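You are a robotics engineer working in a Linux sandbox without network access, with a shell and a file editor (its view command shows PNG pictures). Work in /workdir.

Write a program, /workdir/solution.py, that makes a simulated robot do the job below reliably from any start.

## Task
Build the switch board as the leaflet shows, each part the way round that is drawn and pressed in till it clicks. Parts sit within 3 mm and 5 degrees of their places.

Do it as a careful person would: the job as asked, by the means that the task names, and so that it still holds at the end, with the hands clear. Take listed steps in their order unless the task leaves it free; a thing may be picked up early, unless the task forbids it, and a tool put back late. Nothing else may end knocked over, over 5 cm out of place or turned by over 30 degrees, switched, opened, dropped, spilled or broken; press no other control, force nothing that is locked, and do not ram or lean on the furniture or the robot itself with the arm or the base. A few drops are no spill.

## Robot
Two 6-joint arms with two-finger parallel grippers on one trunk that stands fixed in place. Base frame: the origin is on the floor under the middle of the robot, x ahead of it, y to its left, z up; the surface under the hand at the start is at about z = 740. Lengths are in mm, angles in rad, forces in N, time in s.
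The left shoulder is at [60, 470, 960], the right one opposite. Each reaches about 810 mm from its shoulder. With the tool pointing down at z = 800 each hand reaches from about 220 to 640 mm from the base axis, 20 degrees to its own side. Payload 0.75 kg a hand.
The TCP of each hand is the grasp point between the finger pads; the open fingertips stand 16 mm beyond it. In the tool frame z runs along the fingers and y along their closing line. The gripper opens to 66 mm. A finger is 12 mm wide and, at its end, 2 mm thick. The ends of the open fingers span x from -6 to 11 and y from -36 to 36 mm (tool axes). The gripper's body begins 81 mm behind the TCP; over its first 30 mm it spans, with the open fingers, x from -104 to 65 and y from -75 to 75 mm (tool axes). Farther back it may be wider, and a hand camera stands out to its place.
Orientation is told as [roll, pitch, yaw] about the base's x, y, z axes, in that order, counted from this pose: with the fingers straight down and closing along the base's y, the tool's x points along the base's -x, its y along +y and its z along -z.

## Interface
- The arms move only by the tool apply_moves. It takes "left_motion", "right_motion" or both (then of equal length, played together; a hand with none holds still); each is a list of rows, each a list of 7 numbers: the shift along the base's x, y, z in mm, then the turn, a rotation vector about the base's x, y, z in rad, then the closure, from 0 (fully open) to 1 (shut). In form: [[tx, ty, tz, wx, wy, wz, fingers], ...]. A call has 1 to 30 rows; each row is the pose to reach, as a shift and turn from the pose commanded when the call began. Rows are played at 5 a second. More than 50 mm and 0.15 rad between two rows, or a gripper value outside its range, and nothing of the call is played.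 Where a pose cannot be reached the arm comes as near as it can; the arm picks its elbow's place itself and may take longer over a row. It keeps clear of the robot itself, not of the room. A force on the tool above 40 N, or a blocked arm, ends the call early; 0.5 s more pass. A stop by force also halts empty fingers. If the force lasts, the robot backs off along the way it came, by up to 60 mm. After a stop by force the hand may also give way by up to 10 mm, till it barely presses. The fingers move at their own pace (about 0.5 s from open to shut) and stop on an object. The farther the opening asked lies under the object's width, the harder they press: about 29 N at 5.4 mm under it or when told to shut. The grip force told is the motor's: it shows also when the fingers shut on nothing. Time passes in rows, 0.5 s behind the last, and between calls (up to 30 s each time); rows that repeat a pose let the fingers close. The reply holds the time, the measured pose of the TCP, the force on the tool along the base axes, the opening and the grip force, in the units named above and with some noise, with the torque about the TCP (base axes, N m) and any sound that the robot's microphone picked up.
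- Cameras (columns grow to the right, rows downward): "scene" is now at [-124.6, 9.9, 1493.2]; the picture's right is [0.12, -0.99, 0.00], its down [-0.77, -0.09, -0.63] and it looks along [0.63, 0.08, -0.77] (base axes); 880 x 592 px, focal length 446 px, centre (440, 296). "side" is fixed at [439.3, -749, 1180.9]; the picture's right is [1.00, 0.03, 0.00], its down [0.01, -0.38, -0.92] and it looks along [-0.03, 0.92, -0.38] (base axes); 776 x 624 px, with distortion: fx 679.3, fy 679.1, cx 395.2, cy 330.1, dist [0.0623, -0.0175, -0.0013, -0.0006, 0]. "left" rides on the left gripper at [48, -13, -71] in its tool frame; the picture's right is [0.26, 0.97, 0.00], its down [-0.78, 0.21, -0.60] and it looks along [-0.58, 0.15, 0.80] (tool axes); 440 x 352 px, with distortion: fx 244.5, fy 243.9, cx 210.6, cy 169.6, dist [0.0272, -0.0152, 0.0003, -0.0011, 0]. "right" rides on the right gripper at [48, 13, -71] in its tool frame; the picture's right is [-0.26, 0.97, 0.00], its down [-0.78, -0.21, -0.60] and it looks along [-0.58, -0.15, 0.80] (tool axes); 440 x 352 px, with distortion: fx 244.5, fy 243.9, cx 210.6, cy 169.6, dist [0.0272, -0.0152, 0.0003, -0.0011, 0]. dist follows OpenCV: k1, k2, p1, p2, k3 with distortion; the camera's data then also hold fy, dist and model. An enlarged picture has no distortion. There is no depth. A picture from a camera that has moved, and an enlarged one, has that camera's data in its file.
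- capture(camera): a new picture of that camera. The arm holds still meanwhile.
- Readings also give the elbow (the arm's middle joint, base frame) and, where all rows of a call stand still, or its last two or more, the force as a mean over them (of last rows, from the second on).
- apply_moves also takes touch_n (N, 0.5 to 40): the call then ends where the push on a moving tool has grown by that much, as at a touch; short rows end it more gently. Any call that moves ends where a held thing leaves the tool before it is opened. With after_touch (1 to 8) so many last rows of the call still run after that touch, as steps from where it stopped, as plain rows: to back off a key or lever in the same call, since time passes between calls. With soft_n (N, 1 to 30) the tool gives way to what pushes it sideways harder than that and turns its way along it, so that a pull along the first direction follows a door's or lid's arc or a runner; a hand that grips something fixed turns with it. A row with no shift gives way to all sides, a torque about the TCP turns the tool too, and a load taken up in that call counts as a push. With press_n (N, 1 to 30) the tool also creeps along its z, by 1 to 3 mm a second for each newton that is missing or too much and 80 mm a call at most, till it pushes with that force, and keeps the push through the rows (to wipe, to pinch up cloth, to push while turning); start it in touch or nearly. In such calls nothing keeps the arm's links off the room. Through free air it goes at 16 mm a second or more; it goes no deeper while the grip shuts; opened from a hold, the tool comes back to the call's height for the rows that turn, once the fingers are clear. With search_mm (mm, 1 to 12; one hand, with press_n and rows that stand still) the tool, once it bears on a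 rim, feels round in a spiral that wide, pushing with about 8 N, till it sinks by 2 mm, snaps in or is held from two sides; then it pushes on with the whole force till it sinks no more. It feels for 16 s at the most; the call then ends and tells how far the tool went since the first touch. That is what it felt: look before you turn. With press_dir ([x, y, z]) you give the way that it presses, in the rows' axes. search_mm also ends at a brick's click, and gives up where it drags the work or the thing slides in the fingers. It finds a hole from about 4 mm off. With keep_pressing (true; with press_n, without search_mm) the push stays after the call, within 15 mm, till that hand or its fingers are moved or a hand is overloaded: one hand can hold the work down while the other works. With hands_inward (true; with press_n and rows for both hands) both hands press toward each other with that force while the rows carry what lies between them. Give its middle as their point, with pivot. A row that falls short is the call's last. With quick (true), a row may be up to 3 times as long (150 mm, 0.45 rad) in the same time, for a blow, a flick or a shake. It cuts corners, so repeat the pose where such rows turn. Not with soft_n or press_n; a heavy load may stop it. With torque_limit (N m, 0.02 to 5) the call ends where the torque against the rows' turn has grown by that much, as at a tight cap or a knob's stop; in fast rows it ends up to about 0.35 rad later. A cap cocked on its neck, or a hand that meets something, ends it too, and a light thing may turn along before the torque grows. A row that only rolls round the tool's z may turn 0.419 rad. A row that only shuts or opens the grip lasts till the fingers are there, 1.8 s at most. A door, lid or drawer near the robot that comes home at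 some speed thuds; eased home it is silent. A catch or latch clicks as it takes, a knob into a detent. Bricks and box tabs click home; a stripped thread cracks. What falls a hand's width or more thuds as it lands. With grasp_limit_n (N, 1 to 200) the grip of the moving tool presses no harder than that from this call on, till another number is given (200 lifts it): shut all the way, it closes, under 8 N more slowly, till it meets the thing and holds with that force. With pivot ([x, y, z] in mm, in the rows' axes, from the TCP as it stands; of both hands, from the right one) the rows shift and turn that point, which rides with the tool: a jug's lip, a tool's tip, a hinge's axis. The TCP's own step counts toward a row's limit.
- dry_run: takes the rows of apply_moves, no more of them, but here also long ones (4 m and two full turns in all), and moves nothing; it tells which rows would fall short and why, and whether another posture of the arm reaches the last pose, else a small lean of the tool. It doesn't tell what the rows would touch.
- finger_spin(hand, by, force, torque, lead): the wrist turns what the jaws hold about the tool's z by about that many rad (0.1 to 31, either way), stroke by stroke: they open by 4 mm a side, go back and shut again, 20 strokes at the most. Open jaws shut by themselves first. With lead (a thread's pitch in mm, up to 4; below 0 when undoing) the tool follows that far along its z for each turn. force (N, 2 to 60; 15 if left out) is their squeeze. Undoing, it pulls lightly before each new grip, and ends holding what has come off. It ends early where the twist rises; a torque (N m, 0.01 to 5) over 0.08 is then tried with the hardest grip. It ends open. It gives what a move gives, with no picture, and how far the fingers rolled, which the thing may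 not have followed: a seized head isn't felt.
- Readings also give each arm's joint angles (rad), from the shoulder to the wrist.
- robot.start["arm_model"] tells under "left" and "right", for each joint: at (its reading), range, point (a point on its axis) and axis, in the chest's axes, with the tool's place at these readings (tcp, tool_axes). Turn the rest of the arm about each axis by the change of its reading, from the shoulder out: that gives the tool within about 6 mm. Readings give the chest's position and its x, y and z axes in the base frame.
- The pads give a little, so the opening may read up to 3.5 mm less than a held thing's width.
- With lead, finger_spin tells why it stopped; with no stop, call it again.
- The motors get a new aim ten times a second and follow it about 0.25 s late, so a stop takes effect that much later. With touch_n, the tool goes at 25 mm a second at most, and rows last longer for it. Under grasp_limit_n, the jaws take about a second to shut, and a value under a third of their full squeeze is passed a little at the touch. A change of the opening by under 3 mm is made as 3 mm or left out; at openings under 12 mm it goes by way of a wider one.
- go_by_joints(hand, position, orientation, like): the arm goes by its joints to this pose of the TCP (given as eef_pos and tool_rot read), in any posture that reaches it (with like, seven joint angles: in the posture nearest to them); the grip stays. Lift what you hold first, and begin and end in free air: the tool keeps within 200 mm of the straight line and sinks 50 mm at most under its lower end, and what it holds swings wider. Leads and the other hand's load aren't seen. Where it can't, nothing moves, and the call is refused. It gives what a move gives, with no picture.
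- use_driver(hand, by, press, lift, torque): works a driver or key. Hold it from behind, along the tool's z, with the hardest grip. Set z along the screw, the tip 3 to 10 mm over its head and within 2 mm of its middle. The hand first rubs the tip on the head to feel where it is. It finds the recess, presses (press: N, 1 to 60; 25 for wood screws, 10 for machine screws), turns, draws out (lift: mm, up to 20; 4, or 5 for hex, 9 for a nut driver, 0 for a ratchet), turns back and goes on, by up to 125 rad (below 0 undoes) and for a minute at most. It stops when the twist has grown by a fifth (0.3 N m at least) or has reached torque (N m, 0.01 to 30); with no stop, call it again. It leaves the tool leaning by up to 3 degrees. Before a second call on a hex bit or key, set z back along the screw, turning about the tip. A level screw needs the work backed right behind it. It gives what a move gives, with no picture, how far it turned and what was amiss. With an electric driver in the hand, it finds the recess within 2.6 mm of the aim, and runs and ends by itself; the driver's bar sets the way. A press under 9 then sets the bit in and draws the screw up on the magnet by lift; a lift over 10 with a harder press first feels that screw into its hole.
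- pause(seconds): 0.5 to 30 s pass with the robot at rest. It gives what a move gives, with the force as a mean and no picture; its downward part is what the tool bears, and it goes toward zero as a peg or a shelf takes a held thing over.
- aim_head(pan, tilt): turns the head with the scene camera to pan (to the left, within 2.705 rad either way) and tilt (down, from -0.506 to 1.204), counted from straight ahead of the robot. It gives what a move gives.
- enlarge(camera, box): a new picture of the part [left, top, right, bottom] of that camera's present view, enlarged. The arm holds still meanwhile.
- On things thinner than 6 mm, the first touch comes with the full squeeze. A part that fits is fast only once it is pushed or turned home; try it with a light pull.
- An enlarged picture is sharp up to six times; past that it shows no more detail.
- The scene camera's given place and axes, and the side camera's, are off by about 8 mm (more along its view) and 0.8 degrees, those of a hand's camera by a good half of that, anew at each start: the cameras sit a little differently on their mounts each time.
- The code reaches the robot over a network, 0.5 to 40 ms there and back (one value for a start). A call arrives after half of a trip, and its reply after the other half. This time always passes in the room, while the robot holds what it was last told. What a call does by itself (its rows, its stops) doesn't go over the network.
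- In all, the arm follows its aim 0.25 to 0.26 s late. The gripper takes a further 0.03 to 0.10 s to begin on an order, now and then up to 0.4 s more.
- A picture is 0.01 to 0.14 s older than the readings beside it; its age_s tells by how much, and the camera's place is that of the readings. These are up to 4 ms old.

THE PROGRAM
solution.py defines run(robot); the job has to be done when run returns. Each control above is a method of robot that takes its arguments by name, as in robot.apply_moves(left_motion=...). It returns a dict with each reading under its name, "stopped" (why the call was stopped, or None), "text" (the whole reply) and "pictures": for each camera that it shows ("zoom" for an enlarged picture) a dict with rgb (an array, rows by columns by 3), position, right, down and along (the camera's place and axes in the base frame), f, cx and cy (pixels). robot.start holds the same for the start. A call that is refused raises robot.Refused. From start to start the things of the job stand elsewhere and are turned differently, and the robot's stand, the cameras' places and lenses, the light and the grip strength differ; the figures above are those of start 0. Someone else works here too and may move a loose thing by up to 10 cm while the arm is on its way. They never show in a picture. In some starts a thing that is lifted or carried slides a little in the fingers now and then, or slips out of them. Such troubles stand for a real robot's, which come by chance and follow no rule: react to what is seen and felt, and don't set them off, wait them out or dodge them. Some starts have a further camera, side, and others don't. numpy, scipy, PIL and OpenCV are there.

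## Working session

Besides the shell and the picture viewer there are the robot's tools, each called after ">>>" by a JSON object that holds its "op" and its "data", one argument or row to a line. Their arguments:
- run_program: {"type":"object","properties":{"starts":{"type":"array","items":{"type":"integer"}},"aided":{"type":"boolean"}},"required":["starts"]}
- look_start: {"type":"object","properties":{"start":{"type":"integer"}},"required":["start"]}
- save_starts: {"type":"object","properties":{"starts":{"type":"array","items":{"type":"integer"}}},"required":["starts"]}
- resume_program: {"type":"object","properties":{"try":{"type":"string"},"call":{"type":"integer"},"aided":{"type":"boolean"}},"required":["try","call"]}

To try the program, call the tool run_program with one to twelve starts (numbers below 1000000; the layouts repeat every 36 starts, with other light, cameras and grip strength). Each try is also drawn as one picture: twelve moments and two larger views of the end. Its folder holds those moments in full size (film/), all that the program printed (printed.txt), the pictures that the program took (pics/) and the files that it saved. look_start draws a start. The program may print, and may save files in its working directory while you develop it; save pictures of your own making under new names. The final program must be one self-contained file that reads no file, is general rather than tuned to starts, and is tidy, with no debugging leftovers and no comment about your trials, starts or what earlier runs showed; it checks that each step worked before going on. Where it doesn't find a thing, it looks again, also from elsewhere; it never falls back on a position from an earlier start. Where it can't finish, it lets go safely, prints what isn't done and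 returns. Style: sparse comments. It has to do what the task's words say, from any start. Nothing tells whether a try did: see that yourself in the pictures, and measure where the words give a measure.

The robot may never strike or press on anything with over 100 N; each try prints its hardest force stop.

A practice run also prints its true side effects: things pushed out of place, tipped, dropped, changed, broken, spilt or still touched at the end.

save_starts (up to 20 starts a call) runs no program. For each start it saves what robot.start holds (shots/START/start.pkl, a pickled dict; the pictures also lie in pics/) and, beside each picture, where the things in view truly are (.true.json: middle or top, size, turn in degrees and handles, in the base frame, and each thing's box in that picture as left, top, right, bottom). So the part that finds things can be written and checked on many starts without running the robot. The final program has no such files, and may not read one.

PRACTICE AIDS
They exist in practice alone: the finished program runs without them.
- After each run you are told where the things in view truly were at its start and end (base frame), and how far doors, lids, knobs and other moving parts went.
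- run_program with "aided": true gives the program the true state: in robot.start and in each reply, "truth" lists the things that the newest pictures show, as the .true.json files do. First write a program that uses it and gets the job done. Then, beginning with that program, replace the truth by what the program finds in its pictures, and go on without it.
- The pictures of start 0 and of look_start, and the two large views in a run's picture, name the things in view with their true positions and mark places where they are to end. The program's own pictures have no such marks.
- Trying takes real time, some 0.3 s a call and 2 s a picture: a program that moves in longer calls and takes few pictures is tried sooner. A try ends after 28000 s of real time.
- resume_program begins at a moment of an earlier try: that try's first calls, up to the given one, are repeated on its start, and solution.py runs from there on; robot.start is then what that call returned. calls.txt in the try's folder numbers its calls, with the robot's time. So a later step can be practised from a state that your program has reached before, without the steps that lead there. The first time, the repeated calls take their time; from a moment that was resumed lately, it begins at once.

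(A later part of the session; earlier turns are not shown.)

```bash
cd /workdir; wc -l src/*.py; cat src/job.py
```

```text
   310 src/arm.py
   184 src/arm_old.py
    82 src/geom.py
   528 src/job.py
    56 src/kin.py
   196 src/parts.py
   205 src/plan.py
   258 src/survey.py
   266 src/track.py
    36 src/w0.py
   235 src/world.py
    39 src/x1.py
    14 src/x10.py
    40 src/x2.py
    54 src/x3.py
    62 src/x4.py
    30 src/x5.py
    18 src/x6.py
    30 src/x7.py
    61 src/x8.py
    16 src/x9.py
  2720 total
from plan import *


# ---------------------------------------------------------------- the job
# Doubts about a pose: spread along and about its axes, and how many mm to search.

ON_BENCH = ((4, 4, 0.8, 0.01, 0.01, 0.12), 8)
ON_BATTENS = ((3, 3, 3, 0.02, 0.02, 0.03), 9)
IN_PLACE = ((0.5, 0.5, 1.5, 0.012, 0.012, 0.006), 3)
ANYHOW = ((2.5, 2.5, 4, 0.08, 0.08, 0.06), 11)
FALLEN = ((6, 6, 2, 0.03, 0.03, 0.15), 11)
HELD_FAST = ((0.4, 0.25, 0.3, 0.003, 0.0025, 0.003), 2.5)
SLID = ((0.5, 0.25, 1.2, 0.005, 0.02, 0.005), 6)
ASKEW = ((0.6, 0.25, 0.6, 0.025, 0.01, 0.008), 6)
TWISTED = ((1.5, 0.5, 1.5, 0.06, 0.03, 0.06), 8)
SLID_FAR = ((4, 0.3, 4, 0.015, 0.12, 0.015), 12)
SEARCH_PATTERN = [(0, 0), (0, 0), (-1.4, 0), (1.4, 0), (-2.6, 0), (2.6, 0), (0, 1.3), (0, -1.3)]
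LOOKOUTS = [(380, 420), (300, 200), (460, 180), (580, 220), (560, 420)]
MOST_TRIES, MOST_SECONDS = 24, 7000
MISHAPS = (Setback, ValueError, IndexError, cv2.error)


class Job:
    def __init__(self, robot):
        self.robot, self.world = Listener(robot), World()
        self.arms = [Arm(self.robot, side) for side in SIDES]
        self.steps = [copy.copy(step) for step in STEPS]
        self.carry, self.upset = None, True

    def seat(self, step):
        return self.world.things[0].T @ step.place

    def others(self, thing=None):
        return solids_of(self.world.things, [thing])

    # ------------------------------------------------------------ getting about

    def travel(self, arm, goal, opening=None):
        points = [finger_points(arm.opening), finger_points(opening or 0), HAND_POINTS]
        thing = self.carry and self.carry.thing
        if thing:
            points.append(apply(self.carry.held, lattice(thing.shape.low - 3 * Z, thing.shape.high)))
        arm.parked = False
        arm.follow(route(arm, Terrain(self.world, thing), goal, np.vstack(points)), opening)

    def park(self, but=None):
        for arm in self.arms:
            if arm is not but and not arm.parked:
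                aside = hand((280, -600 * SIDES[arm.side], 1030), 0, 0)
                self.travel(arm, aside) if self.world.things else arm.follow([arm.solve(aside)[0]])
                arm.parked = True

    def in_sight(self, tool, shape, T):
        """Whether the walls of the box leave a part at some pose in sight of a hand's camera."""
        waist = lattice(*(corner * (1, 1, 0) + shape.middle for corner in (shape.low, shape.high)))
        eye, points = apply(tool, CAMERA), apply(T, waist)
        return (cast(solids_of(self.world.things[:1]), eye, unit(points - eye))[0] > norm(points - eye) - 8).all()

    def vantage(self, tool, shape, T, least):
        """The least height over a tool pose from which a part at some pose is in sight."""
        clear = (height for height in np.arange(least, 70, 4) if self.in_sight(raised(tool, height), shape, T))
        return next(clear, least)

    def approach(self, arm, tool, height, opening, thing):
        """Brings the open hand over a pose, and takes a picture of the thing that it is to handle."""
        self.park(arm)
        self.travel(arm, raised(tool, self.vantage(tool, thing.shape, thing.T, height)), opening)
        return self.locate(arm)

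    def locate(self, arm):
        """Lets a hand take its bearings from the things whose places are known, and returns its picture."""
        carried = [self.carry.thing] if self.carry else []
        large = [thing for thing in self.world.loose if thing.large and thing not in carried]
        unsure = [thing for thing in large if thing.handled or not thing.upright]
        hidden = solids_of(unsure) + [(thing.shape, arm.tool @ self.carry.held) for thing in carried]
        return arm.locate(solids_of(self.world.things, large + carried), solids_of(large, unsure), hidden)

    def calibrate(self, arm):
        inward, y = SIDES[arm.side], self.world.things[0].T[1, 3] / 2
        spots = (((380, y - 180 * inward, 900), 0, 0), ((420, y - 30 * inward, 880), inward, 0.4),
                 ((480, y - 150 * inward, 880), -2.4 * inward, -0.5))
        arm.unlearn()
        for spot in spots:
            self.park(arm)
            self.travel(arm, hand(*spot), 66)
            if arm.mount_score < 0.45:
                arm.calibrate_camera()
            if arm.mount_score > 0.3:
                self.locate(arm)
        arm.suspect = not arm.errors.any()

    # ------------------------------------------------------------ looking

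    def survey(self):
        TAG[0] = 'survey'  # DEV
        self.park()
        self.robot.call('aim_head', pan=0, tilt=0.9)
        view, tiles = View(self.robot.call('capture', camera='scene')['pictures']['scene']), []
        for spot in itertools.product((380, 630), (-540, -180, 180, 540), [BENCH_Z + 10]):
            half = 235 * view.f / apply(inv(view.T), spot)[2] * view.size / view.size[0]
            middle = np.clip(view.project(spot), half, view.size - half)
            tiles.append(self.robot.enlarge('scene', np.r_[middle - half, middle + half]))
            LOG.append(dict(pic=1, tag='tile'))  # DEV
        self.world.survey(tiles)
        note('world', self, correction=self.world.correction)  # DEV
        print('survey: missing', self.world.missing(), 'box', self.world.things[0].T[:2, 3].round())  # DEV

    def look_around(self, kind):
        """Looks down on the bench with the hands' cameras, from one place after another, till a missing part shows."""
        TAG[0] = 'around'  # DEV
        for arm, (x, y) in itertools.product(self.arms, LOOKOUTS):
            tool = hand((x, -y * SIDES[arm.side], 980), np.pi - 0.25 * SIDES[arm.side], -0.63)
            if np.isfinite(strain(arm, tool)) and not self.world.spare(kind):
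                self.park(arm)
                self.travel(arm, tool, 66)
                size, corners = np.tile(arm.camera.size, 2), itertools.product((0, 0.43), repeat=2)
                tiles = [self.robot.enlarge(arm.side, size * (u, v, u + 0.56, v + 0.56)) for u, v in corners]
                LOG.extend(dict(pic=1, tag='tile') for _ in tiles)  # DEV
                correction = arm.tool @ arm.mount @ inv(View(tiles[0]).told)
                self.world.search(tiles, correction, fingers(arm.tool, arm.opening))
                note('around', self, tool=arm.tool, mount=arm.mount)  # DEV
                print('around', arm.side, x, y, 'missing', self.world.missing())  # DEV

    def refit(self, view, thing, doubts):
        """Corrects the pose of a thing from a hand's picture."""
        top = thing.T @ pose(0.8 * thing.shape.high[2] * Z)
        T, score = refined(view, thing.shape, thing.T, top, doubts, self.others(thing))
        print(' fit', thing.kind, round(score, 2), deg(twist(inv(thing.T) @ T)))  # DEV
        note('refit', self, kind=thing.kind, prior=thing.T, T=T, score=score)  # DEV
        if score < (0.2 if not thing.upright else 0.5 if thing.large else 0.25):
            self.world.forget(thing)
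            raise Setback(f'the {thing.kind} is not where it was')
        thing.T = T

    def check_side_up(self, view, thing):
        """Tells whether a fallen part lies on the side that was thought, and corrects its pose."""
        shape, others = thing.shape, self.others(thing)
        score = refined(view, shape, thing.T, pose(thing.middle), [ANYHOW], others)[1]
        if score < 0.45:
            floor = apply(thing.T, shape.corners)[:, 2].min()
            ways = stances(shape, SIDES_UP, 12, floor=BENCH_Z if floor < BENCH_Z + 8 else floor)
            ways = [flat(*thing.middle[:2], 0) @ T for T in ways]
            fits = [refined(view, shape, T, pose(apply(T, shape.middle)), [FALLEN], others) for T in ways]
            T, best = max(fits, key=lambda fit: fit[1])
            print(' side up', round(score, 2), round(best, 2), deg(twist(T)))  # DEV
            if best > max(score + 0.12, 0.4):
                thing.T = T
                return False
        return True

    def check_way_round(self, view, thing):
        """Tells whether a part that has look-alike turns lies as was thought, and corrects its pose."""
        others, part = self.others(thing), [(thing.shape, np.eye(4))]
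        fits = [Fit([view], part, thing.T @ turn, IN_PLACE[0], others) for turn in look_alikes(thing.kind)]
        scores = [fit.score + telltale_score(view, thing.kind, fit.T, others) for fit in fits]
        print(' way round', np.round(scores, 2).tolist())  # DEV
        if max(scores) > scores[0] + 0.05:
            thing.T = fits[np.argmax(scores)].T
            return False
        return True

    def fit_held(self, enough):
        """Corrects the pose of the carried part in the hand, searching widely unless the fit is good enough."""
        carry, arm, shape = self.carry, self.carry.arm, self.carry.thing.shape
        if arm.opening < carry.grip.width - 6:
            raise Setback(f'the {carry.thing.kind} has left the fingers')
        if not self.in_sight(arm.tool, shape, arm.tool @ carry.held):
            return
        view = arm.look([(shape, arm.tool @ carry.held)], 9)
        tips, known = arm.tool @ pose(TIP), arm.tool @ carry.gripped
        others = self.others(carry.thing) + fingers(arm.tool, arm.opening)
        plumb = tips @ pose(turn=np.arctan2(-tips[2, 0], -tips[2, 2]) * Y)
        pivot, doubts = (plumb, (HELD_FAST, SLID)) if carry.grip.square else (tips, (ASKEW, TWISTED))
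        T, score = refined(view, shape, known, pivot, doubts, others)
        if score < enough:
            turned = [tips @ pose(turn=pitch * Y) for pitch in (-0.5, -0.33, -0.16, 0, 0.16, 0.33, 0.5)]
            fits = [refined(view, shape, pivot @ inv(tips) @ known, pivot, [SLID_FAR], others) for pivot in turned]
            T, score = max(fits + [(T, score)], key=lambda fit: fit[1] + 0.15 * (fit[0] is T))
        print('  held', round(score, 2), deg(twist(inv(tips) @ T @ inv(known) @ tips)), 'open', arm.opening)  # DEV
        note('held', self, kind=carry.thing.kind, prior=known, T=T, score=score)  # DEV
        if score < min(enough, 0.2):
            raise Setback(f'the {carry.thing.kind} does not show in the hand')
        carry.held = inv(arm.tool) @ T
        if norm(gap(T, known) * np.repeat([1, 30], 3)) > 2:
            carry.gripped = carry.held

    def fit_board(self, seat):
        """The seat as the carrying hand's camera shows it."""
        carry = self.carry
        view = carry.arm.look()
        held = [(carry.thing.shape, carry.arm.tool @ carry.held)]
        board = placed(inv(seat), solids_of(self.world.fitted))
        fit = search(view, board, seat, np.repeat([1.0, 0.005], 3), 8, held, 2)
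        print('  board', round(fit.score, 2), fit.count, deg(twist(inv(seat) @ fit.T)))  # DEV
        note('board', self, prior=seat, T=fit.T, score=fit.score, held=held[0][1], kind=carry.thing.kind)  # DEV
        return fit.T

    # ------------------------------------------------------------ handling

    def confirm(self, carry):
        """Takes a close look at the part to be taken up, and tells whether the plan still holds."""
        TAG[0] = 'pick'  # DEV
        arm, thing, grip = carry.arm, carry.thing, carry.grip
        before, turn = thing.middle, inv(thing.T) @ carry.start
        view = self.approach(arm, carry.start @ grip.tool, HOVER, grip.opening, thing)
        if not (thing.upright or thing.large or self.check_side_up(view, thing)):
            return False
        self.refit(view, thing, [ON_BATTENS if thing.large else ON_BENCH if thing.upright else ANYHOW])
        keyed = thing.kind in TELLTALES and not thing.large
        if keyed and not self.check_way_round(arm.look(solids_of([thing])), thing):
            return False
        carry.start = thing.T @ turn
        return norm(thing.middle - before) < 5

    def pick(self, carry):
        arm, thing, grip = carry.arm, carry.thing, carry.grip
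        tips = apply(carry.start @ grip.tool, TIP)
        arm.move(raised(arm.within_reach(carry.start @ grip.tool, tips), 10), 7)
        arm.sink(TIP, tips, tips[2] - 1)
        print(' at grip', deg(gap(carry.start @ grip.tool, arm.tool, TIP)))  # DEV
        if norm(apply(arm.tool, TIP) - tips) > 4:
            raise Setback(f'the fingers did not get round the {thing.kind}')
        arm.grip(0, grasp_limit_n=grip.squeeze)
        print(' opening', arm.opening, 'of', round(grip.width, 1))  # DEV
        if abs(arm.opening + 1 - grip.width) > 3.5:
            arm.grip(max(grip.opening, arm.opening + 6))
            raise Setback(f'the fingers missed the {thing.kind}')
        offset = twist(pose(-TIP) @ inv(arm.tool) @ carry.start @ grip.tool @ pose(TIP)) * (1, 0, 1, 1, 1, 0)
        carry.held = carry.gripped = pose(TIP + offset[:3], offset[3:]) @ pose(-TIP) @ inv(grip.tool)
        self.carry = carry
        arm.lift(25)

    def bring(self, place, height, enough=0.55):
        """Takes the carried part over a place and measures it there."""
        self.travel(self.carry.arm, self.holding_at(place, height))
        self.locate(self.carry.arm)
        self.fit_held(enough)

    def holding_at(self, place, height=0):
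        """The tool pose that holds the carried part over a place, leaning as the whole way down needs it."""
        carry, point = self.carry, place[:3, 3]
        lowest = carry.arm.within_reach(place @ inv(carry.held), point, 0 if carry.thing.large else EASE)
        return carry.arm.within_reach(raised(lowest, height), point + height * Z)

    def lowest_hold(self, place):
        """The height over a place down to which the hand has room."""
        carry, tool = self.carry, self.holding_at(place)
        tips = np.vstack([finger_points(opening) for opening in (carry.grip.width, carry.grip.width + 6)])
        return max(1 - carry.terrain.clearance(apply(tool, tips), 0),
                   4 - carry.terrain.clearance(apply(tool, HAND_POINTS), 4))

    def let_go(self):
        carry, arm, self.carry = self.carry, self.carry.arm, None
        carry.thing.T, carry.thing.handled = arm.tool @ carry.held, True
        for opening in (carry.grip.opening, carry.grip.width + 6, carry.grip.width + 3.5):
            if carry.terrain.clearance(apply(arm.tool, finger_points(opening)), 0) > 0:
                break
        print('  let go', round(opening - carry.grip.width, 1))  # DEV
        arm.grip(opening)
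        arm.lift(HOVER)

    def set_down(self, place, seen=True):
        TAG[0] = 'set'  # DEV
        carry, arm = self.carry, self.carry.arm
        self.bring(place, HOVER, 0.55 * seen)
        if self.lowest_hold(place) > 3:
            carry.held = inv(carry.grip.tool)
        touch = 0 if seen else 12
        arm.move(self.holding_at(place, touch + 8), 7, free=False)
        arm.sink(carry.held[:3, 3], place[:3, 3] - 1.5 * Z, place[2, 3] + touch)
        print(' set down', deg(gap(place, arm.tool @ carry.held)))  # DEV
        self.let_go()
        carry.thing.T = flat(*(carry.thing.T - place)[:2, 3], 0) @ place

    def feel_in(self, goal, rim):
        """Lowers the carried part into an opening, with light pushes where it sticks, and tells whether it arrived."""
        arm, point = self.carry.arm, self.carry.held[:3, 3]
        try:
            arrived = arm.sink(point, goal, rim)
            for force in (2.5, 4.5, 0):
                if not arrived:
                    before = arm.tool
                    arm.push(before, force)
                    print('  push', force, (apply(arm.tool, point) - goal).round(1))  # DEV
                    arrived = gap(before, arm.tool)[2] > 1.2 and arm.sink(point, goal, np.inf)
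            return arrived
        except Setback:
            print('STOP in feel')  # DEV
            arm.grip(0)
            return False

    def insert(self, step):
        TAG[0] = 'insert'  # DEV
        carry, arm = self.carry, self.carry.arm
        seat, step.presses, depth = carry.goal, (), max(1.5, step.entry - 10)
        vantage = self.vantage(self.holding_at(raised(seat, depth)), carry.thing.shape, seat, step.entry + 12 - depth)
        self.bring(raised(seat, depth), vantage + 14)
        for tap, (along, across) in enumerate(SEARCH_PATTERN):
            low = depth + max(self.lowest_hold(raised(carry.goal, depth)), 0)
            if low > max(step.entry - 2.5, step.release + 1.5):
                raise Setback(f'the {step.kind} has shifted too far in the fingers')
            arm.move(self.holding_at(raised(seat, depth), vantage), 5)
            seat = self.fit_board(carry.goal)
            if depth + vantage > step.entry + 18:
                arm.move(self.holding_at(raised(seat, depth), step.entry + 12 - depth), 5)
            sideways = unit(arm.tool[:3, 1] * (1, 1, 0))
            meant = inv(seat) @ self.holding_at(raised(seat, depth)) @ carry.held
            goal = seat[:3, 3] + along * np.cross(sideways, Z) + across * sideways + low * Z
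            arrived = self.feel_in(goal, seat[2, 3] + step.entry)
            self.fit_held(0 if arrived else 0.4)
            there = inv(seat) @ arm.tool @ carry.held
            highest = there[2, 3] + np.abs(there - meant)[2, :2] @ np.minimum(carry.thing.shape.high[:2], 22)
            print('  there', (along, across), deg(twist(there)), 'low', round(low, 1), arrived)  # DEV
            leeway = np.interp(step.entry - highest, (0.5, 1.5, 3, 13), (1.3 + 0.3 * tap, 3, 3, 8))
            if norm(there[:2, 3]) < leeway and highest < max(step.entry - 1.5, low + 1.5 + 0.3 * tap * arrived):
                self.let_go()
                carry.thing.T = raised(carry.goal, 2)
                return
            arm.lift(depth + vantage + 10 - there[2, 3], 5)
        raise Setback(f'the {step.kind} does not go in')

    def press(self, step, thing):
        """Pushes a part that stands in its place with the fingertips, harder and harder, till it clicks."""
        TAG[0] = 'press'  # DEV
        seat, clicks = self.seat(step), self.robot.clicks
        arm, tool, opening = plan_press(self.arms, Terrain(self.world, thing), step, seat)
        print(' press', arm.side, 'tilt', round(np.degrees(np.arccos(-tool[2, 2]))), 'spare', round(float(arm.solve(seat @ tool)[1])))  # DEV
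        view = self.approach(arm, seat @ tool, step.entry + 14, max(opening, 50), thing)
        self.refit(view, thing, (IN_PLACE, ANYHOW))
        if not self.stands_in(thing, step):
            return False
        step.presses += (tool,)
        there = inv(seat) @ thing.T
        jammed = there[2, 3] > 4.5 and not thing.large
        high_side = np.clip(-there[:2, 2] / 0.08, -1, 1) * 0.55 * thing.shape.high[:2] * (jammed and not opening)
        goal = seat @ flat(*high_side, 0) @ tool
        tips = apply(goal, TIP)
        arm.grip(opening)
        arm.move(raised(goal, max(there[2, 3], 2) + 8), 6, free=False)
        arm.sink(TIP, tips - Z, tips[2] + 1)
        try:
            for force in (4, 8, 12, 15, 18, 21, 24, 27, 30):
                height = gap(arm.tool, goal, TIP)[2]
                if self.robot.clicks > clicks or norm(gap(goal, arm.tool, TIP)[:2]) > 5:
                    break
                if force > 12 and (height > 4.5 or high_side.any()):
                    break
                arm.push(goal, force)
                print('  push', force, deg(gap(arm.tool, goal, TIP)), arm.force)  # DEV
            arm.push(goal, 0)
        except Setback as stop:
            print('STOP', end=' ')  # DEV
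            print(stop)
        if height > 4.5:
            thing.T = raised(thing.T, height - there[2, 3])
        else:
            thing.T = seat @ flat(0, 0, 2, yaw_of(there))
        arm.lift(25)
        return self.robot.clicks > clicks

    # ------------------------------------------------------------ the steps

    def stands_in(self, thing, step):
        """Whether a part is far enough in the place of a step to be pressed home."""
        there = inv(self.seat(step)) @ thing.T
        top = apply(there, 0.6 * thing.shape.high[2] * Z)
        turned = wrap(yaw_of(there), 2 * np.pi / len(symmetries(step.kind)))
        return (thing.kind == step.kind and norm(top[:2]) < 3.5 and tilt_of(there) < 0.25 and abs(turned) < 0.2
                and there[2, 3] < (step.entry - 1.5 if len(step.presses) < 3 else 4.5))

    def is_down(self, thing, step):
        """Whether a part has been pressed and lies at the level of its seat."""
        return bool(step.presses) and self.stands_in(thing, step) and (thing.T - self.seat(step))[2, 3] < 3

    def choose(self, step):
        def carry_of(thing, regrip):
            return Transfer(self.arms, Terrain(self.world, thing), thing, self.seat(step), step, regrip)

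        self.look_around(step.kind)
        spare = self.world.spare(step.kind)
        if not spare:
            self.world.mirages.clear()
            raise Setback(f'no {step.kind} is in sight')
        for thing in sorted(spare, key=lambda thing: (thing.upright, carry_of(thing, False).cost)):
            carry = carry_of(thing, True)
            if np.isfinite(carry.cost):
                print('CARRY', step.kind, describe(carry), 't', CLOCK[0])  # DEV
                if not thing.upright: print(' lies', deg(twist(thing.T)))  # DEV
                return carry
            print(' no way', deg(twist(thing.T)), carry.in_reach)  # DEV
            if not carry.in_reach:
                self.world.forget(thing)
        raise Setback(f'no grip takes the {step.kind} to its place')

    def advance(self, step):
        """Does the next thing that a step needs."""
        thing = next((thing for thing in self.world.loose if self.stands_in(thing, step)), None)
        if not thing:
            carry = self.choose(step)
            if self.confirm(carry):
                try:
                    self.pick(carry)
                    self.insert(step) if carry.final else self.set_down(carry.goal)
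                except Setback:
                    step.failed_grips += (carry.grip.tool,)
                    raise
        elif self.press(step, thing) or (self.is_down(thing, step) and (step.has_clicked or self.unclicked() < 0)):
            step.thing, thing.T, step.presses, step.has_clicked = thing, self.seat(step), (), True
            self.world.fitted.append(thing)
        elif step.presses and len(step.presses) % 3 == 0:
            raise Setback(f'the {step.kind} does not click')

    def unclicked(self):
        return sum(step.thing is not None for step in self.steps) - self.robot.clicks

    def press_again(self, step):
        thing, step.thing = step.thing, None
        self.world.fitted.remove(thing)
        try:
            self.press(step, thing)
        except Setback as setback:
            print(setback)
        if thing not in self.world.things or not self.stands_in(thing, step):
            raise Setback(f'the {step.kind} has come out')
        step.thing, thing.T = thing, self.seat(step)
        self.world.fitted.append(thing)

    def mend(self, near):
        """Presses on the fitted parts round a step's place till those that popped out have clicked in again."""
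        fitted, box = [step for step in self.steps if step.thing], self.world.things[0]
        if any(norm((thing.middle - box.middle)[:2]) < 115 and not thing.upright for thing in self.world.loose):
            return
        for step in sorted(fitted[2:] or fitted, key=lambda step: step.thing.distance(apply(self.seat(near), 10 * Z))):
            if self.unclicked() > 0 and len(step.presses) < 2:
                print('MEND', step.kind)  # DEV
                self.press_again(step)
        if self.unclicked() <= 0:
            for step in fitted:
                step.presses = ()

    def free_hand(self):
        for seen in (True, False, False):
            carry = self.carry
            if carry and carry.arm.opening > 5:
                try:
                    carry.arm.lift(20)
                    carry.goal = carry.refuge()
                    self.set_down(carry.goal, seen)
                except Setback as setback:
                    print(setback)
                    carry.held = carry.gripped = inv(carry.grip.tool)
        if self.carry:
            self.let_go()

    def recover(self):
        """Gets the hand free and looks over the bench again."""
        self.free_hand()
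        self.survey()
        for arm in self.arms:
            if arm.suspect:
                self.calibrate(arm)
        self.upset = False

    def next_step(self):
        waiting = [step for step in self.steps if not step.thing] or self.steps[-1:] * self.unclicked()
        due = [step for step in waiting if step.stage == waiting[0].stage and step.tries < MOST_TRIES]
        return min(due, key=lambda step: step.tries // 8, default=None)

    def build(self):
        while (step := self.next_step()) and self.robot.time < MOST_SECONDS:
            if not step.tries: print('STEP', step.kind, step.place[:2, 3]); step.began = CLOCK[0]  # DEV
            if CLOCK[0] > DEV_TIME: return  # DEV
            dump()  # DEV
            step.tries += 1
            try:
                if self.upset:
                    self.recover()
                self.mend(step)
                if not step.thing:
                    self.advance(step)
                    self.mend(step)
            except MISHAPS as setback:
                if not isinstance(setback, Setback): import traceback; print(traceback.format_exc())  # DEV
                print('SETBACK', end=' ')  # DEV
                print(setback)
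                self.upset = True
                step.setbacks += 1
                for arm in self.arms * (step.setbacks % 3 == 0):
                    arm.suspect = True

    def leave(self):
        for _ in range(3):
            try:
                self.free_hand()
                self.park()
            except MISHAPS as setback:
                print(setback)

    def report(self):
        left = [step.kind for step in self.steps if not step.thing]
        if left:
            print('Not done, still to be fitted:', ', '.join(left))
        elif self.unclicked() > 0:
            print('Not done: all parts are in their places, but one was heard to pop out and not to click in again.')
        else:
            print('All parts have clicked in.')


DEV_TIME = 3600  # DEV
def deg(g): return np.r_[g[:3], np.degrees(g[3:])].round(1)  # DEV
def note(what, job, **k): LOG.append(dict(note=what, things=[(t.kind, t.T, t in job.world.fitted) for t in job.world.things if not (job.carry and job.carry.thing is t)], **k))  # DEV
def describe(t): return f"{t.arm.side} cost {t.cost:.2f} w {t.grip.width:.0f} tilt {np.degrees(np.arccos(-t.grip.tool[2,2]))*np.sign(-t.grip.tool[2,0]+1e-9):.0f} tip {t.grip.swing} {apply(t.grip.tool,TIP).round()} spare {t.arm.solve(t.start@t.grip.tool)[1]:.0f},{t.arm.solve(t.goal@t.grip.tool)[1]:.0f} {'FINAL' if t.final else 'stage '+str(t.goal[:2,3].round())}"  # DEV


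def run(robot):
    np.set_printoptions(precision=1, suppress=True, linewidth=200)  # DEV
    job = Job(robot)
    try:
        job.build()
    except Exception:  # DEV
        import traceback; print(traceback.format_exc())  # DEV
    finally:
        job.leave()
    dump()  # DEV
    print(' ' * 3200)  # DEV
    import resource; u = resource.getrusage(0); print('MB', u.ru_maxrss >> 10, 'cpu', round(u.ru_utime), 't', CLOCK[0])  # DEV
    print('not done:', [step.kind for step in job.steps if not step.thing], job.unclicked())  # DEV
    job.report()
```

```bash
cd /workdir; cut -c1-220 runs/030_start78/printed.txt | grep -v '^ *$' | sed -n '125,215p'
```

```text
 at grip [-0.4 -0.3  0.4 -0.4 -0.4  0.3]
 opening 43.0 of 44.3
locate left 0.55 624 11 [-0.6  1.1 -0.5] [-0.1 -0.   0.2]
  held 0.48 [-0.9  0.   0.2 -0.1  0.2 -0.1] open 43.0
  board 0.61 756 [ 0.3 -0.5  0.   0.2 -0.  -0.1]
   sink [0.3 0.3 9.9]
   sink [0.8 0.1 7.2]
   sink [0.8 0.2 5.1]
   sink [-0.9 -0.2  1.5]
   sink [-0.2 -0.7 -0.6]
   sink [-0.1 -0.4 -0.8]
   sink [ 0.1 -0.4 -0.9]
  push 2.5 [ 0.9 -0.1  8.9]
  push 4.5 [0.2 0.3 3.1]
   sink [ 0.2  0.3 -inf]
   sink [ 0.2  0.4 -inf]
  push 0 [0.  0.4 0.5]
  held 0.56 [-0.8  0.   0.1 -0.2  0.3 -0.1] open 43.0
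  there (0, 0) [-0.5  0.2  7.6  0.4  0.1  0.1] low 7.4 True
  let go 10.0
 press left tilt 30 spare 40
locate left 0.49 846 10 [ 1.3  0.7 -0.1] [-0.3  0.5 -0.2]
 fit outlet 0.67 [-0.3 -0.4 -0.5 -0.7 -0.4 -0.2]
  push 4 [-0.8  1.4  2.   0.2  0.3  0.2] [-13.7  10.4   5.1]
  push 8 [-0.5  1.   1.5  0.2  0.4  0.1] [-13.8  10.1  11. ]
  push 12 [-0.5  1.2  1.3  0.3  0.4  0.1] [ 4.7 -2.3 16.6]
  push 15 [-0.8  1.4  1.1  0.5  0.7  0.1] [-11.2   9.   17.4]
    heard: snap
  push 18 [-0.5  1.3  0.5  0.8  1.1  0.4] [-9.1  8.7 17.2]
STEP outlet [45.  67.5]
CARRY outlet left cost 0.34 w 44 tilt 40 tip 0 [ 0.  0. 24.] spare 196,29 FINAL t 391.1
locate left 0.65 266 11 [-0.4  0.3  0. ] [ 0.  -0.   0.1]
 fit outlet 0.79 [-0.2  0.1  0.1 -0.4  0.2  0. ]
 way round [1.59, 0.66, 0.59, 0.64]
 at grip [ 0.2 -0.3 -0.2  0.1  0.6 -0. ]
 opening 43.3 of 44.4
    heard: thud
[] [ 0.4  0.3  1.9 -0.7  1.3  2.1] insert
SETBACK stopped in row 6 (left hand): the held thing left the tool; the commanded pose is now the measured one
  let go 10.0
  on board []
  found [('outlet', np.float64(0.21), [593.0, 397.0, 755.0], 176)]
survey: missing [] box [542.  90.]
 no way [ 594.5  396.6  770.2   66.4 -163.8   -3.1] False
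SETBACK no grip takes the outlet to its place
  on board []
  found [('outlet', np.float64(0.21), [593.0, 397.0, 755.0], 176)]
survey: missing [] box [542.  90.]
 no way [ 594.5  396.6  770.2   66.4 -163.7   -3.1] False
SETBACK no grip takes the outlet to its place
  on board []
  found []
survey: missing ['outlet'] box [542.  90.]
locate left 0.43 981 80 [-15.1  -4.    1.3] [-2.1  0.8  3.6]
locate left 0.48 1731 19 [ 1.6  1.8 -0.2] [ 0.1 -0.5 -0. ]
locate left 0.5 1096 15 [-0.5  0.7 -0.4] [-0.  -0.3  0.1]
locate right 0.69 1107 80 [-10.2   1.3  -1.1] [-0.2 -1.9  0.7]
locate right 0.45 1735 19 [-2.1  0.1 -0.2] [-0.1  0.2  0.1]
locate right 0.6 1136 16 [-0.5 -1.1 -0.7] [-0.2  0.2 -0. ]
  on board []
  found []
around left 380 420 missing ['outlet']
  on board []
  found []
around left 300 200 missing ['outlet']
  on board []
  found []
around left 460 180 missing ['outlet']
  on board []
  found []
around left 580 220 missing ['outlet']
  on board []
  found []
around left 560 420 missing ['outlet']
  on board []
  found []
around right 380 420 missing ['outlet']
  on board []
  found []
around right 300 200 missing ['outlet']
  on board []
  found []
around right 460 180 missing ['outlet']
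  on board []
  found []
around right 580 220 missing ['outlet']
  on board []
  found []
around right 560 420 missing ['outlet']
SETBACK no outlet is in sight
  on board []
```

```bash
cd /workdir; cat src/plan.py src/world.py
```

```text
from world import *


# ---------------------------------------------------------------- choosing grips

HOVER, EASE = 35.0, 11.0
REGRIP_COST = 1.0
SWING = 0.09
TILTS = np.radians([-55, -48, -44, -40, -30, -15, 0, 15, 30, 40, 48, 55, 62])
Handle = collections.namedtuple('Handle', 'x y heading width z room cost skew', defaults=[None])


def handles(kind):
    """Pairs of faces or corners to hold. Room is the free length along faces, skew the corners' offset on the pads."""
    across = np.pi / 2
    if kind == 'frame':
        return ([Handle(0, 0, across, 11.4, 2.5, 45, 0)] +
                [Handle(x, y, across, 18.1, -3.7, 8, 1) for x, y in ((74, 67.5), (74, 0), (-74, 0))] +
                [Handle(x, y, 0, 13.9, -3.7, 8, 1.2) for x in (-ROW, ROW) for y in (-95, 95)])
    if kind == 'cover':
        ends = itertools.product((-ROW, ROW), (-98.3, 98.3))
        return ([Handle(0, y, across, 43.9, -3.5, 0, 0.3) for y in (-16, 16)] +
                [Handle(77.5, y, across, 19, -3.5, 12, 0.5 + y / 200) for y in (0, 67.5)] +
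                [Handle(-77.5, y, across, 19, -3.5, 0, 0.6) for y in (-15, 15)] +
                [Handle(x, y, 0, 15.3, -3.5, 0, 0.8 if min(x, y) > 0 else 1.1) for x, y in ends])
    if kind == 'knob':
        return [Handle(0, 0, 0, 29.5, 3.5, 0, 0, 0)]
    length, width = (SHAPES[kind].high - SHAPES[kind].low)[:2]
    z = 8.5 if 'link' in kind else 10.5 if kind == 'fuse carrier' else 21
    found = [Handle(0, 0, 0, width, z, max(length / 2 - 9, 0), 0.1 * (width > length + 5)),
             Handle(0, 0, across, length, z, max(width / 2 - 9, 0),
                    0.1 * (length > width + 5) + 0.5 * (kind == 'fuse base'))]
    diagonal = np.hypot(length, width)
    for side, (askew, cost) in itertools.product((-1, 1), ((0, 4), (0.14, 11)) if 'link' in kind else [(0, 4)]):
        heading = side * (np.arctan2(length, width) + askew * np.sign(width - length))
        found.append(Handle(0, 0, heading, diagonal * np.cos(askew), z - 5 * askew, 0, cost, diagonal / 2 * askew))
    return found


class Grip:
    """A pose of the tool in a part's axes."""

    def __init__(self, tool, tilt, width, cost, by_corners, swing):
        self.tool = tool @ pose(TIP, swing * X) @ pose(-TIP)
        self.tilt, self.width, self.cost, self.square = tilt, width, cost + 15 * abs(swing), not (by_corners or swing)
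        self.swing = swing  # DEV
        self.opening, self.squeeze = min(width + 10, 66), 9 if by_corners else 200
        self.fingers = finger_points(self.opening)

    def fits(self, shape):
        return all(shape.distance(apply(self.tool, points)).min() > room
                   for points, room in ((self.fingers, 1), (HAND_POINTS, 6)))


@functools.cache
def grips(kind):
    shape, found = SHAPES[kind], []
    for x, y, heading, width, z, room, cost, skew in handles(kind):
        by_corners = skew is not None and kind != 'knob'
        when_fallen = [] if by_corners or shape.radius > 60 else np.radians([-135, -90, 90, 135])
        for tilt, turn, slide in itertools.product([*TILTS, *when_fallen], (0, np.pi), {0, room, -room}):
            if slide * tilt <= 0 and not (by_corners and (tilt > 1 or skew > 10 * np.sin(tilt) ** 2)):
                ahead = slide if skew is None else np.sign(tilt) * (6 * np.sin(tilt) ** 2 + 0.8 * skew)
                height = z + (5 * abs(np.sin(tilt)) if abs(tilt) < 2 else 2)
                tip = apply(flat(x, y, height, heading + turn), ahead * X)
                price = cost + 0.3 * abs(slide) / max(room, 13) + 0.25 * tilt ** 2 + (abs(tilt) > 1.2)
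                may_swing = skew is None and shape.radius < 60 and 0.5 < abs(tilt) < 1.2 and abs(slide) == room
                for swing in (0, SWING, -SWING) if may_swing else [0]:
                    found.append(Grip(hand(tip, heading + turn, tilt), tilt, width, price, by_corners, swing))
    return [grip for grip in found if grip.fits(shape)]


def blindness(shape, grip):
    """How badly the hand's camera sees a held part: a small one only from above, or a large one only edge-on."""
    eye = apply(grip.tool, CAMERA)
    if shape.radius > 60:
        return 5 * np.exp(-(eye[2] / 30) ** 2)
    beside = np.maximum(np.abs(eye[:2]) - shape.high[:2], 0)
    return np.exp(-5 * norm(beside) / max(eye[2] - shape.high[2], 1))


def sameness(tools, tried):
    """How much each tool pose is like those that were tried."""
    misses = np.array(tools)[:, None] - np.reshape(tried, (-1, 4, 4))
    return np.exp(-np.square(misses)[..., :3, :3].sum((2, 3)) / 0.3).sum(1)


def strain(arm, tools):
    """How awkward each tool pose is for an arm; infinite where it, or the way down to it, is out of reach."""
    q, spare = arm.solve(np.array([tools, raised(tools, HOVER)]))
    spare = spare.min(0)
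    margin = np.minimum(q - Q_LOW, Q_HIGH - q)[..., 3:].min((0, -1))
    margin = np.minimum(margin, np.minimum(q[..., 4] - 0.25, 2.8 - q[..., 2]).min(0))
    cost = 4 * np.exp(-np.maximum(spare, 0) / 9) + np.exp(-np.maximum(margin, 0) / 0.12) + 0.06 * q[0, ..., 3] ** 2
    return np.where((spare > 2) & (margin > 0.05) & (np.abs(q[0] - q[1]).max(-1) < 0.5), cost, np.inf)


def crowding(terrain, fingers, body):
    """How near the fingers and the hand come to other things; infinite where they would touch."""
    free = (terrain.clearance(fingers, 0) > 0.5) & (terrain.clearance(body, 4) > 5)
    near = np.clip(-terrain.clearance(fingers, 4) / 4, 0, 1) + np.clip(1 - terrain.clearance(body, 12) / 14, 0, 1.5)
    return np.where(free, 0.7 * near, np.inf)


def hold_costs(arms, terrain, poses, options, lean=0, ease=0):
    """Cost of holding a part at each pose with each arm and grip. To reach it, the hand may lean up to an angle."""
    poses, columns = np.array(poses), []
    for arm in arms:
        tools = poses[:, None] @ np.array([grip.tool for grip in options])
        spare, share = arm.solve(tools)[1], np.zeros(tools.shape[:2])
        for i, k in np.argwhere((spare > -160 * lean) & (spare < ease)):
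            tools[i, k], angle = arm.lean(tools[i, k], poses[i, :3, 3], ease)
            share[i, k] = angle / lean
        costs = strain(arm, tools) + np.where(share <= 1, 3 * share + 9 * share ** 2, np.inf)
        for grip, column, held in zip(options, costs.T, tools.swapaxes(0, 1)):
            rows = np.isfinite(column)
            column[rows] += crowding(terrain, apply_each(held[rows], grip.fingers), apply_each(held[rows], HAND_POINTS))
            columns.append(column + grip.cost / 2)
    return np.transpose(columns)


class Transfer:
    """The next carry on the cheapest way of a thing to its seat: there at once, or to a place for a new grip."""

    def __init__(self, arms, terrain, thing, seat, step, regrip=True):
        options, turns = grips(thing.kind), symmetries(thing.kind)
        starts, goals = ([T @ turn for turn in turns] for T in (thing.T, seat))
        lean, ease, final = 0.23 * (not thing.large), EASE * (not thing.large), len(goals)
        taking = hold_costs(arms, terrain, starts, options, 0 if thing.upright else 0.65 * lean)
        levels = (0.7 * step.release, 0), (step.release, 0.8), (step.entry - 3, 2)
        leaving = np.min([hold_costs(arms, terrain, raised(goals, height), options, lean, ease) + price
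                          for height, price in levels], 0)
        failed = [turn @ tool for turn in turns for tool in step.failed_grips]
        stale = np.tile(sameness([grip.tool for grip in options], failed), len(arms))
        blind = np.tile([blindness(thing.shape, grip) for grip in options], len(arms))
        steep = np.tile([grip.tilt > 0.9 and thing.shape.radius > 25 for grip in options], len(arms))
        taking += stale / 2
        leaving += stale + (0.4 + 0.8 * len(step.failed_grips)) * blind + 0.6 * steep
        if regrip and (taking.min(0) + leaving.min(0)).min() > leaving.min() + REGRIP_COST + 0.4:
            places = terrain.free_places(thing, SIDES_UP[:1] if tilt_of(thing.T) < 0.6 else SIDES_UP[:5])
            if places:
                holding, onward = hold_costs(arms, terrain, places, options), leaving.min(0)
                holding += (150 - terrain.inland.take(cell_of(np.array(places)[:, None, :3, 3]))) / 400
                for _ in range(3):
                    staging = holding + (holding + stale / 2 + onward).min(1, keepdims=True) + REGRIP_COST
                    onward = np.minimum(onward, staging.min(0))
                goals, leaving = goals + places, np.vstack([leaving, staging])
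        total = taking.min(0) + leaving.min(0)
        best = total.argmin()
        self.thing, self.cost, self.terrain = thing, total[best], terrain
        self.arm, self.grip = arms[best // len(options)], options[best % len(options)]
        self.start, self.goal = starts[taking[:, best].argmin()], goals[leaving[:, best].argmin()]
        self.final, self.in_reach = leaving[:, best].argmin() < final, np.isfinite(taking).any()

    def refuge(self):
        """A place to set the thing down when it cannot go to its goal."""
        places = self.terrain.free_places(self.thing, SIDES_UP[:1 if tilt_of(self.start) < 0.6 else 6])
        places = [T for T in places if norm((T - self.goal)[:2, 3]) > 50]
        costs = hold_costs([self.arm], self.terrain, places, [self.grip]) if places else np.inf
        return self.start if self.thing.upright or np.isinf(np.min(costs)) else places[costs.argmin()]


def pressing_poses(kind):
    """Tool poses in a part's axes that push on it evenly, each with its opening."""
    tops = {'frame': 11.7, 'cover': 0, 'regulator': 28.4, 'switch': 29.4, 'bell push': 31.5}
    top = tops.get(kind, SHAPES[kind].high[2])
    for heading, tilt in itertools.product(np.arange(24) * np.pi / 12, TILTS):
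        along_x, along_y = abs(np.sin(heading)) + 1e-6, abs(np.cos(heading)) + 1e-6
        spread = {'regulator': 11, 'fuse base': min(17.5 / along_x, 8 / along_y), 'cover': 14.5 / along_x}.get(kind, 0)
        if spread < 30:
            tip = apply(flat(0, 0, top + 5 * abs(np.sin(tilt)), heading), 5 * np.cos(tilt) * np.sign(tilt) * X)
            on_thin_walls = kind == 'fuse base' and spread * along_x < 16
            yield hand(tip, heading, tilt), max(2 * spread - 1.4, 0), tilt ** 2 + 0.1 * tilt + 0.8 * on_thin_walls


def plan_press(arms, terrain, step, seat):
    """The arm, the tool pose in the part's axes and the opening that suit best to press a part home."""
    tools, openings, costs = map(np.array, zip(*pressing_poses(step.kind)))
    placed_tools = raised(seat, 2) @ tools
    tips = np.array([apply(raised(T, 1), finger_points(opening)) for T, opening in zip(placed_tools, openings)])
    costs += crowding(terrain, tips, apply_each(placed_tools, HAND_POINTS))
    costs += 1.5 * sameness(tools, step.presses)
    totals = np.array([costs + strain(arm, placed_tools) + 3 * np.exp(-np.maximum(spare, 0) / 15)
                       + 0.1 * np.abs(q - arm.q).max(1) + 0.6 * arm.parked
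                       for arm in arms for q, spare in [arm.solve(placed_tools)]])
    if np.isinf(totals.min()):
        raise Setback(f'no hand can press the {step.kind}')
    which, best = divmod(totals.argmin(), len(tools))
    return arms[which], tools[best], openings[best]


def route(arm, terrain, goal, points):
    """Joint targets that lift the hand, take it across at the lowest safe level and lower it to the goal."""
    for level in range(790, 1090, 20):
        start, end = (raised(T, max(0, level - apply(T, TIP)[2])) for T in (arm.tool, goal))
        rise, over = arm.line(arm.q, start), arm.solve(end)[0]
        across = np.linspace(rise[-1], over, int(np.abs((over - rise[-1]) * (2, 2, 1.5, 1, 1, 1)).max() / 0.13) + 2)
        tips = np.array([apply(arm.tool_at(q), TIP) for q in across])
        dip = np.maximum(np.linspace(*tips[[0, -1], 2], len(tips)) - tips[:, 2], 0)
        across[:, 1] -= dip / norm(tips[:, :2] - shoulder(arm.side)[:2])
        room = terrain.clearance(np.array([apply(arm.tool_at(q), points) for q in across]), 12)
        if room.min() > 20:
            corners = [[q, q] if apply(T, TIP)[2] < level - 5 else [] for q, T in ((rise[-1], arm.tool), (over, goal))]
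            return rise + corners[0] + list(across[1:]) + corners[1] + arm.line(over, goal, 22)
    raise Setback('there is no free way for the hand')
from survey import *


# ---------------------------------------------------------------- what lies where

CELL, MAP_CORNER = 2.0, np.array([-100.0, -900.0])
MAP = MAP_CORNER + CELL * np.moveaxis(np.mgrid[:550, :900], 0, -1)
SIDES_UP = [pose(turn=np.pi / 2 * axis) for axis in (0 * X, X, -X, Y, -Y, 2 * X)]


def cell_of(points):
    index = ((points[..., :2] - np.float32(MAP_CORNER)) / CELL + 0.5).astype(np.int32)
    return np.clip(index[..., 0], 0, len(MAP) - 1) * MAP.shape[1] + np.clip(index[..., 1], 0, MAP.shape[1] - 1)


def stances(shape, sides_up, count, span=2 * np.pi, floor=BENCH_Z):
    """Poses in which a shape stands on the floor, with its middle over the origin."""
    standing = [pose(np.r_[-apply(side, shape.middle)[:2], floor - apply(side, shape.corners)[:, 2].min()]) @ side
                for side in sides_up]
    if 0 <= shape.low[2] < 1:
        standing[0][2, 3] = floor
    return [flat(0, 0, 0, k * span / count) @ T for T in standing for k in range(count)]


def heights(solids):
    """Map of the tops of convex solids."""
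    layer = np.full(MAP.shape[:2], BENCH_Z, np.float32)
    for points in sorted(solids, key=lambda p: p[:, 2].max()):
        outline = cv2.convexHull(np.int32(16 * (points[:, 1::-1] - MAP_CORNER[::-1]) / CELL))
        cv2.fillConvexPoly(layer, outline, float(points[:, 2].max()), shift=4)
    return layer


def room_in(free):
    return CELL * cv2.distanceTransform(np.uint8(free), cv2.DIST_L2, 5)


class Terrain:
    """The heights of everything on the bench but one thing."""

    def __init__(self, world, but=None):
        solids = [apply(T, solid) for shape, T in solids_of(world.things, [but]) for solid in shape.solids]
        self.bench, self.inland, self.known = world.bench, world.inland, heights(solids)
        self.height = np.maximum(world.clutter, self.known)
        self.widened = {margin: grow(self.height, int(margin / CELL)) for margin in (0, 4, 12)}

    def clearance(self, points, margin):
        """Least height of each set of points over whatever lies within the margin of them."""
        return (points[..., 2] - self.widened[margin].take(cell_of(points))).min(-1)

    def free_places(self, thing, sides_up):
        """Poses in which a thing could be set down for a new grip."""
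        floor = BATTEN_Z if thing.large else BENCH_Z
        room = room_in(self.bench & (self.known == BENCH_Z) & (self.height <= floor))
        size = thing.shape.high - thing.shape.low
        merit = np.minimum(room, thing.shape.radius + 35) + 0.5 * self.inland - 0.05 * norm(MAP - (350, 0))
        merit[(room < size[:2].min() / 2 + 5) | (MAP[..., 0] > (680 if thing.large else 560))] = -np.inf
        x, y = np.meshgrid(*np.linspace(thing.shape.low, thing.shape.high, 15).T[:2])
        footprint = np.r_[np.c_[x.ravel(), y.ravel(), 0 * x.ravel()], thing.shape.corners]
        places = []
        for _ in range(20):
            if merit.max() > -np.inf:
                spot = MAP.reshape(-1, 2)[merit.argmax()]
                merit[norm(MAP - spot) < (30 if thing.large else 60)] = -np.inf
                places += [flat(*spot, 0) @ T for T in stances(thing.shape, sides_up, 16, floor=floor)]
        return [T for T in places if room.take(cell_of(apply(T, footprint))).min() > (4 if thing.large else 10)]


class World:
    """The box, the parts and the clutter, in axes that are levelled on the box."""

    def __init__(self):
        self.things, self.fitted = [], []
        self.correction, self.scenery, self.former, self.mirages = np.eye(4), 0, [], []

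    @property
    def loose(self):
        return [thing for thing in self.things if thing not in self.fitted]

    def spare(self, kind):
        return [thing for thing in self.loose if thing.kind == kind]

    def missing(self):
        kinds = ['box'] + [step.kind for step in STEPS]
        for thing in self.things:
            kinds.remove(thing.kind)
        return sorted(kinds, key=lambda kind: -SHAPES[kind].radius)

    def on_board(self, thing):
        return (abs(apply(inv(self.things[0].T), thing.middle)[:2]) < (88, 107)).all()

    def is_mirage(self, thing):
        return sum(norm(thing.middle - mirage.middle) < 8 for mirage in self.mirages) > 1

    def is_known(self, view, thing):
        """Whether a known part of much the same look shows at the same spot."""
        return any(norm(view.project(thing.middle) - view.project(known.middle)) < 20
                   for known in self.things if akin(thing.kind, known.kind))

    def forget(self, thing):
        """Drops a thing that a closer look did not show."""
        self.things.remove(thing)
        self.mirages.append(thing)

    def survey(self, tiles):
        """Brings the places of the loose parts and the clutter up to date from the head's pictures."""
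        view = Overview(tiles, self.correction)
        first = not self.things
        if first:
            self.find_box(view)
        for thing in self.loose:
            seen = view.examine(thing.kind, thing.T, (3, 3, 1, 0.02, 0.02, 0.1), solids_of(self.things, [thing]))
            if seen.quality > max(0.18, 0.7 * thing.quality):
                thing.T, thing.handled = seen.T, False
            else:
                self.things.remove(thing)
        if not first:
            self.find_in_board(view)
            self.find_on_board(view)
        changed = cv2.blur(np.float32(norm(view.small - self.scenery) > 25), (5, 5)) > 0.4
        changed |= view.covered(solids_of(thing for thing in self.former if thing.kind in self.missing()), 2)
        self.find_parts(view, SIDES_UP[:1] if first else SIDES_UP, changed)
        self.map_clutter(view)
        if not self.missing():
            self.scenery, self.former = view.small, [copy.copy(thing) for thing in self.things]
        return view

    def search(self, tiles, correction, in_the_way):
        """Looks for the missing parts in the pictures of a hand's camera."""
        view = Overview(tiles, correction)
        self.find_in_board(view)
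        self.find_on_board(view)
        self.find_parts(view, SIDES_UP, ~view.covered(in_the_way, 3), 0.3)

    def find_large(self, view, kind, floor, sigma):
        others = solids_of(self.things)
        where = cv2.blur(np.float32(view.bench & ~view.bare), (40, 40)) > 0.4
        turns = stances(SHAPES[kind], SIDES_UP[:1], 24, (2 if kind == 'box' else 1) * np.pi, floor)
        found = [Thing(kind, None)]
        for T in view.guesses(SHAPES[kind], turns, where, 4):
            for start in (T, self.resting(view, SHAPES[kind], T, 80))[:2 if others else 1]:
                if best_of(found).quality < 0.45:
                    found += view.identify([kind], view.examine(kind, start, sigma, others).T, sigma, others)
        return [thing for thing in [best_of(found)] if thing.quality > (0.13 if kind == 'box' else 0.3)]

    def find_box(self, view):
        sigma = (10, 10, 10, 0.02, 0.02, 0.2)
        found = self.find_large(view, 'box', BENCH_Z, sigma)
        if not found:
            raise Setback('the box is not in sight')
        box = found[0]
        for _ in range(3):
            level = flat(*box.T[:2, 3], BENCH_Z, yaw_of(box.T))
            self.correction = level @ inv(box.T) @ self.correction
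            view.T = self.correction @ view.told
            box = view.examine('box', level, sigma, [])
        box.T = level
        self.things, self.fitted = [box], [box]

    def resting(self, view, shape, T, share):
        """Slides a pose on the bench along the line of sight onto whatever large thing is in the way."""
        eye, middle = view.T[:3, 3], apply(T, shape.middle)
        rays = unit(apply(T, shape.corners) - eye)
        depth, _, normal, owner = cast(solids_of(t for t in self.things if t.large or t in self.fitted), eye, rays)
        level = np.where((owner >= 0) & (normal[:, 2] > 0.8), eye[2] + depth * rays[:, 2], BENCH_Z)
        rise = np.percentile(level, share) - BENCH_Z
        return pose(rise * (eye - middle) / (eye - middle)[2]) @ T

    def find_in_board(self, view):
        """Looks for the missing parts in and on their own places."""
        for step in STEPS:
            seat, others = self.things[0].T @ step.place, solids_of(self.things)
            taken = any(thing.kind == step.kind and norm((thing.T - seat)[:2, 3]) < 15 for thing in self.things)
            if step.kind in self.missing() and not taken:
                seen = best_of([view.examine(step.kind, raised(seat, height), (3, 3, 2, 0.05, 0.05, 0.05), others)
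                                for height in (2, step.entry / 2, step.entry)])
                if seen.quality > 0.3:
                    self.things.append(seen)

    def find_on_board(self, view):
        """Looks for the missing small parts anywhere on and in the box."""
        for kind in dict.fromkeys(kind for kind in self.missing() if SHAPES[kind].radius < 60):
            shape, others, found = SHAPES[kind], solids_of(self.things), []
            edges = StrayEdges(view, others)
            for T in edges.guesses(shape, stances(shape, SIDES_UP, 12, np.pi), self.things[0].T[:3, 3] + 65 * Z, 10):
                found += view.identify([kind], self.resting(view, shape, T, 80), (4, 4, 4, 0.2, 0.2, 0.2), others)
            support = {thing: edges.support(thing, others) for thing in found
                       if thing.quality > 0.2 and self.on_board(thing) and not self.is_mirage(thing)}
            found = [thing for thing in support if support[thing] > 0.33 and not self.is_known(view, thing)]
            print('  on board', [(t.kind, round(t.quality, 2), round(support[t], 2), t.middle.round().tolist()) for t in found])  # DEV
            self.things += sorted(found, key=lambda thing: thing.quality * support[thing] ** 2)[-1:]

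    def find_parts(self, view, sides_up, where, least=0):
        for kind in self.missing():
            if SHAPES[kind].radius > 60:
                self.things += self.find_large(view, kind, BATTEN_Z, (10, 10, 15, 0.08, 0.08, 0.2))
        kinds = [kind for kind in self.missing() if SHAPES[kind].radius < 60]
        where = where & ~view.covered(solids_of(filter(self.is_mirage, self.mirages)), 3)
        where &= (grow(view.bench, 7) > 0) & (cv2.blur(np.float32(view.bare), (5, 5)) < 0.6)
        others = solids_of(self.things)
        where &= (grow(view.bare | view.covered(others, 0), 25) > 0) & view.unexplained(others)
        upright = len(sides_up) == 1
        turns = {kind: stances(SHAPES[kind], sides_up, 12, np.pi) for kind in kinds}
        sigma = (5, 5, 1, 0.005, 0.005, 0.2) if upright else (4, 4, 4, 0.15, 0.15, 0.15)
        settle = (lambda shape, T: T) if upright else (lambda shape, T: self.resting(view, shape, T, 50))
        found = view.detect(kinds, turns, sigma, where, others, settle)
        if not upright: print('  found', [(t.kind, round(t.quality, 2), t.middle.round().tolist(), round(np.degrees(tilt_of(t.T)))) for t in found])  # DEV
        for thing in found:
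            enough = max(least, 0.25 * self.on_board(thing)) * (0.6 if 'link' in thing.kind else 1)
            if thing.quality > enough and not self.is_known(view, thing):
                self.things.append(thing)

    def map_clutter(self, view):
        """Estimates the heights of all that is not part of the job from its width."""
        pixels = (view.project(np.dstack([MAP, np.full(MAP.shape[:2], BENCH_Z + 5)])) + 0.5) / COARSE - 0.5

        def on_map(marks):
            return cv2.remap(np.uint8(marks), np.float32(pixels), None, cv2.INTER_NEAREST)

        strange = on_map(view.bench & ~view.bare & ~view.covered(solids_of(self.things), 2))
        strange = cv2.morphologyEx(strange, cv2.MORPH_OPEN, np.ones((4, 4)))
        self.inland = np.minimum(room_in(on_map(view.bench)), 150)
        self.bench = self.inland > 15
        height = np.maximum(2.2 * grow(room_in(strange), 8), 22)
        wooden = cv2.blur(np.float32(on_map(view.like[PAINTS.index('pine')] > 0.3)), (11, 11)) > 0.1
        tops = np.where(wooden & (height < 36), BATTEN_Z, BENCH_Z + height)
        self.clutter = np.where(strange & self.bench, tops, BENCH_Z)
        for thing in self.loose:
            if thing.large:
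                corners = apply(thing.T, thing.shape.corners)
                under = grow(heights([corners]), 4) > BENCH_Z
                self.clutter[under] = np.clip(corners[:, 2].min(), BENCH_Z + 1, BATTEN_Z)
        self.clutter[MAP[..., 0] < 160] = 835
        for side in SIDES:
            self.clutter[norm(MAP - shoulder(side)[:2]) < 110] = 1000
```

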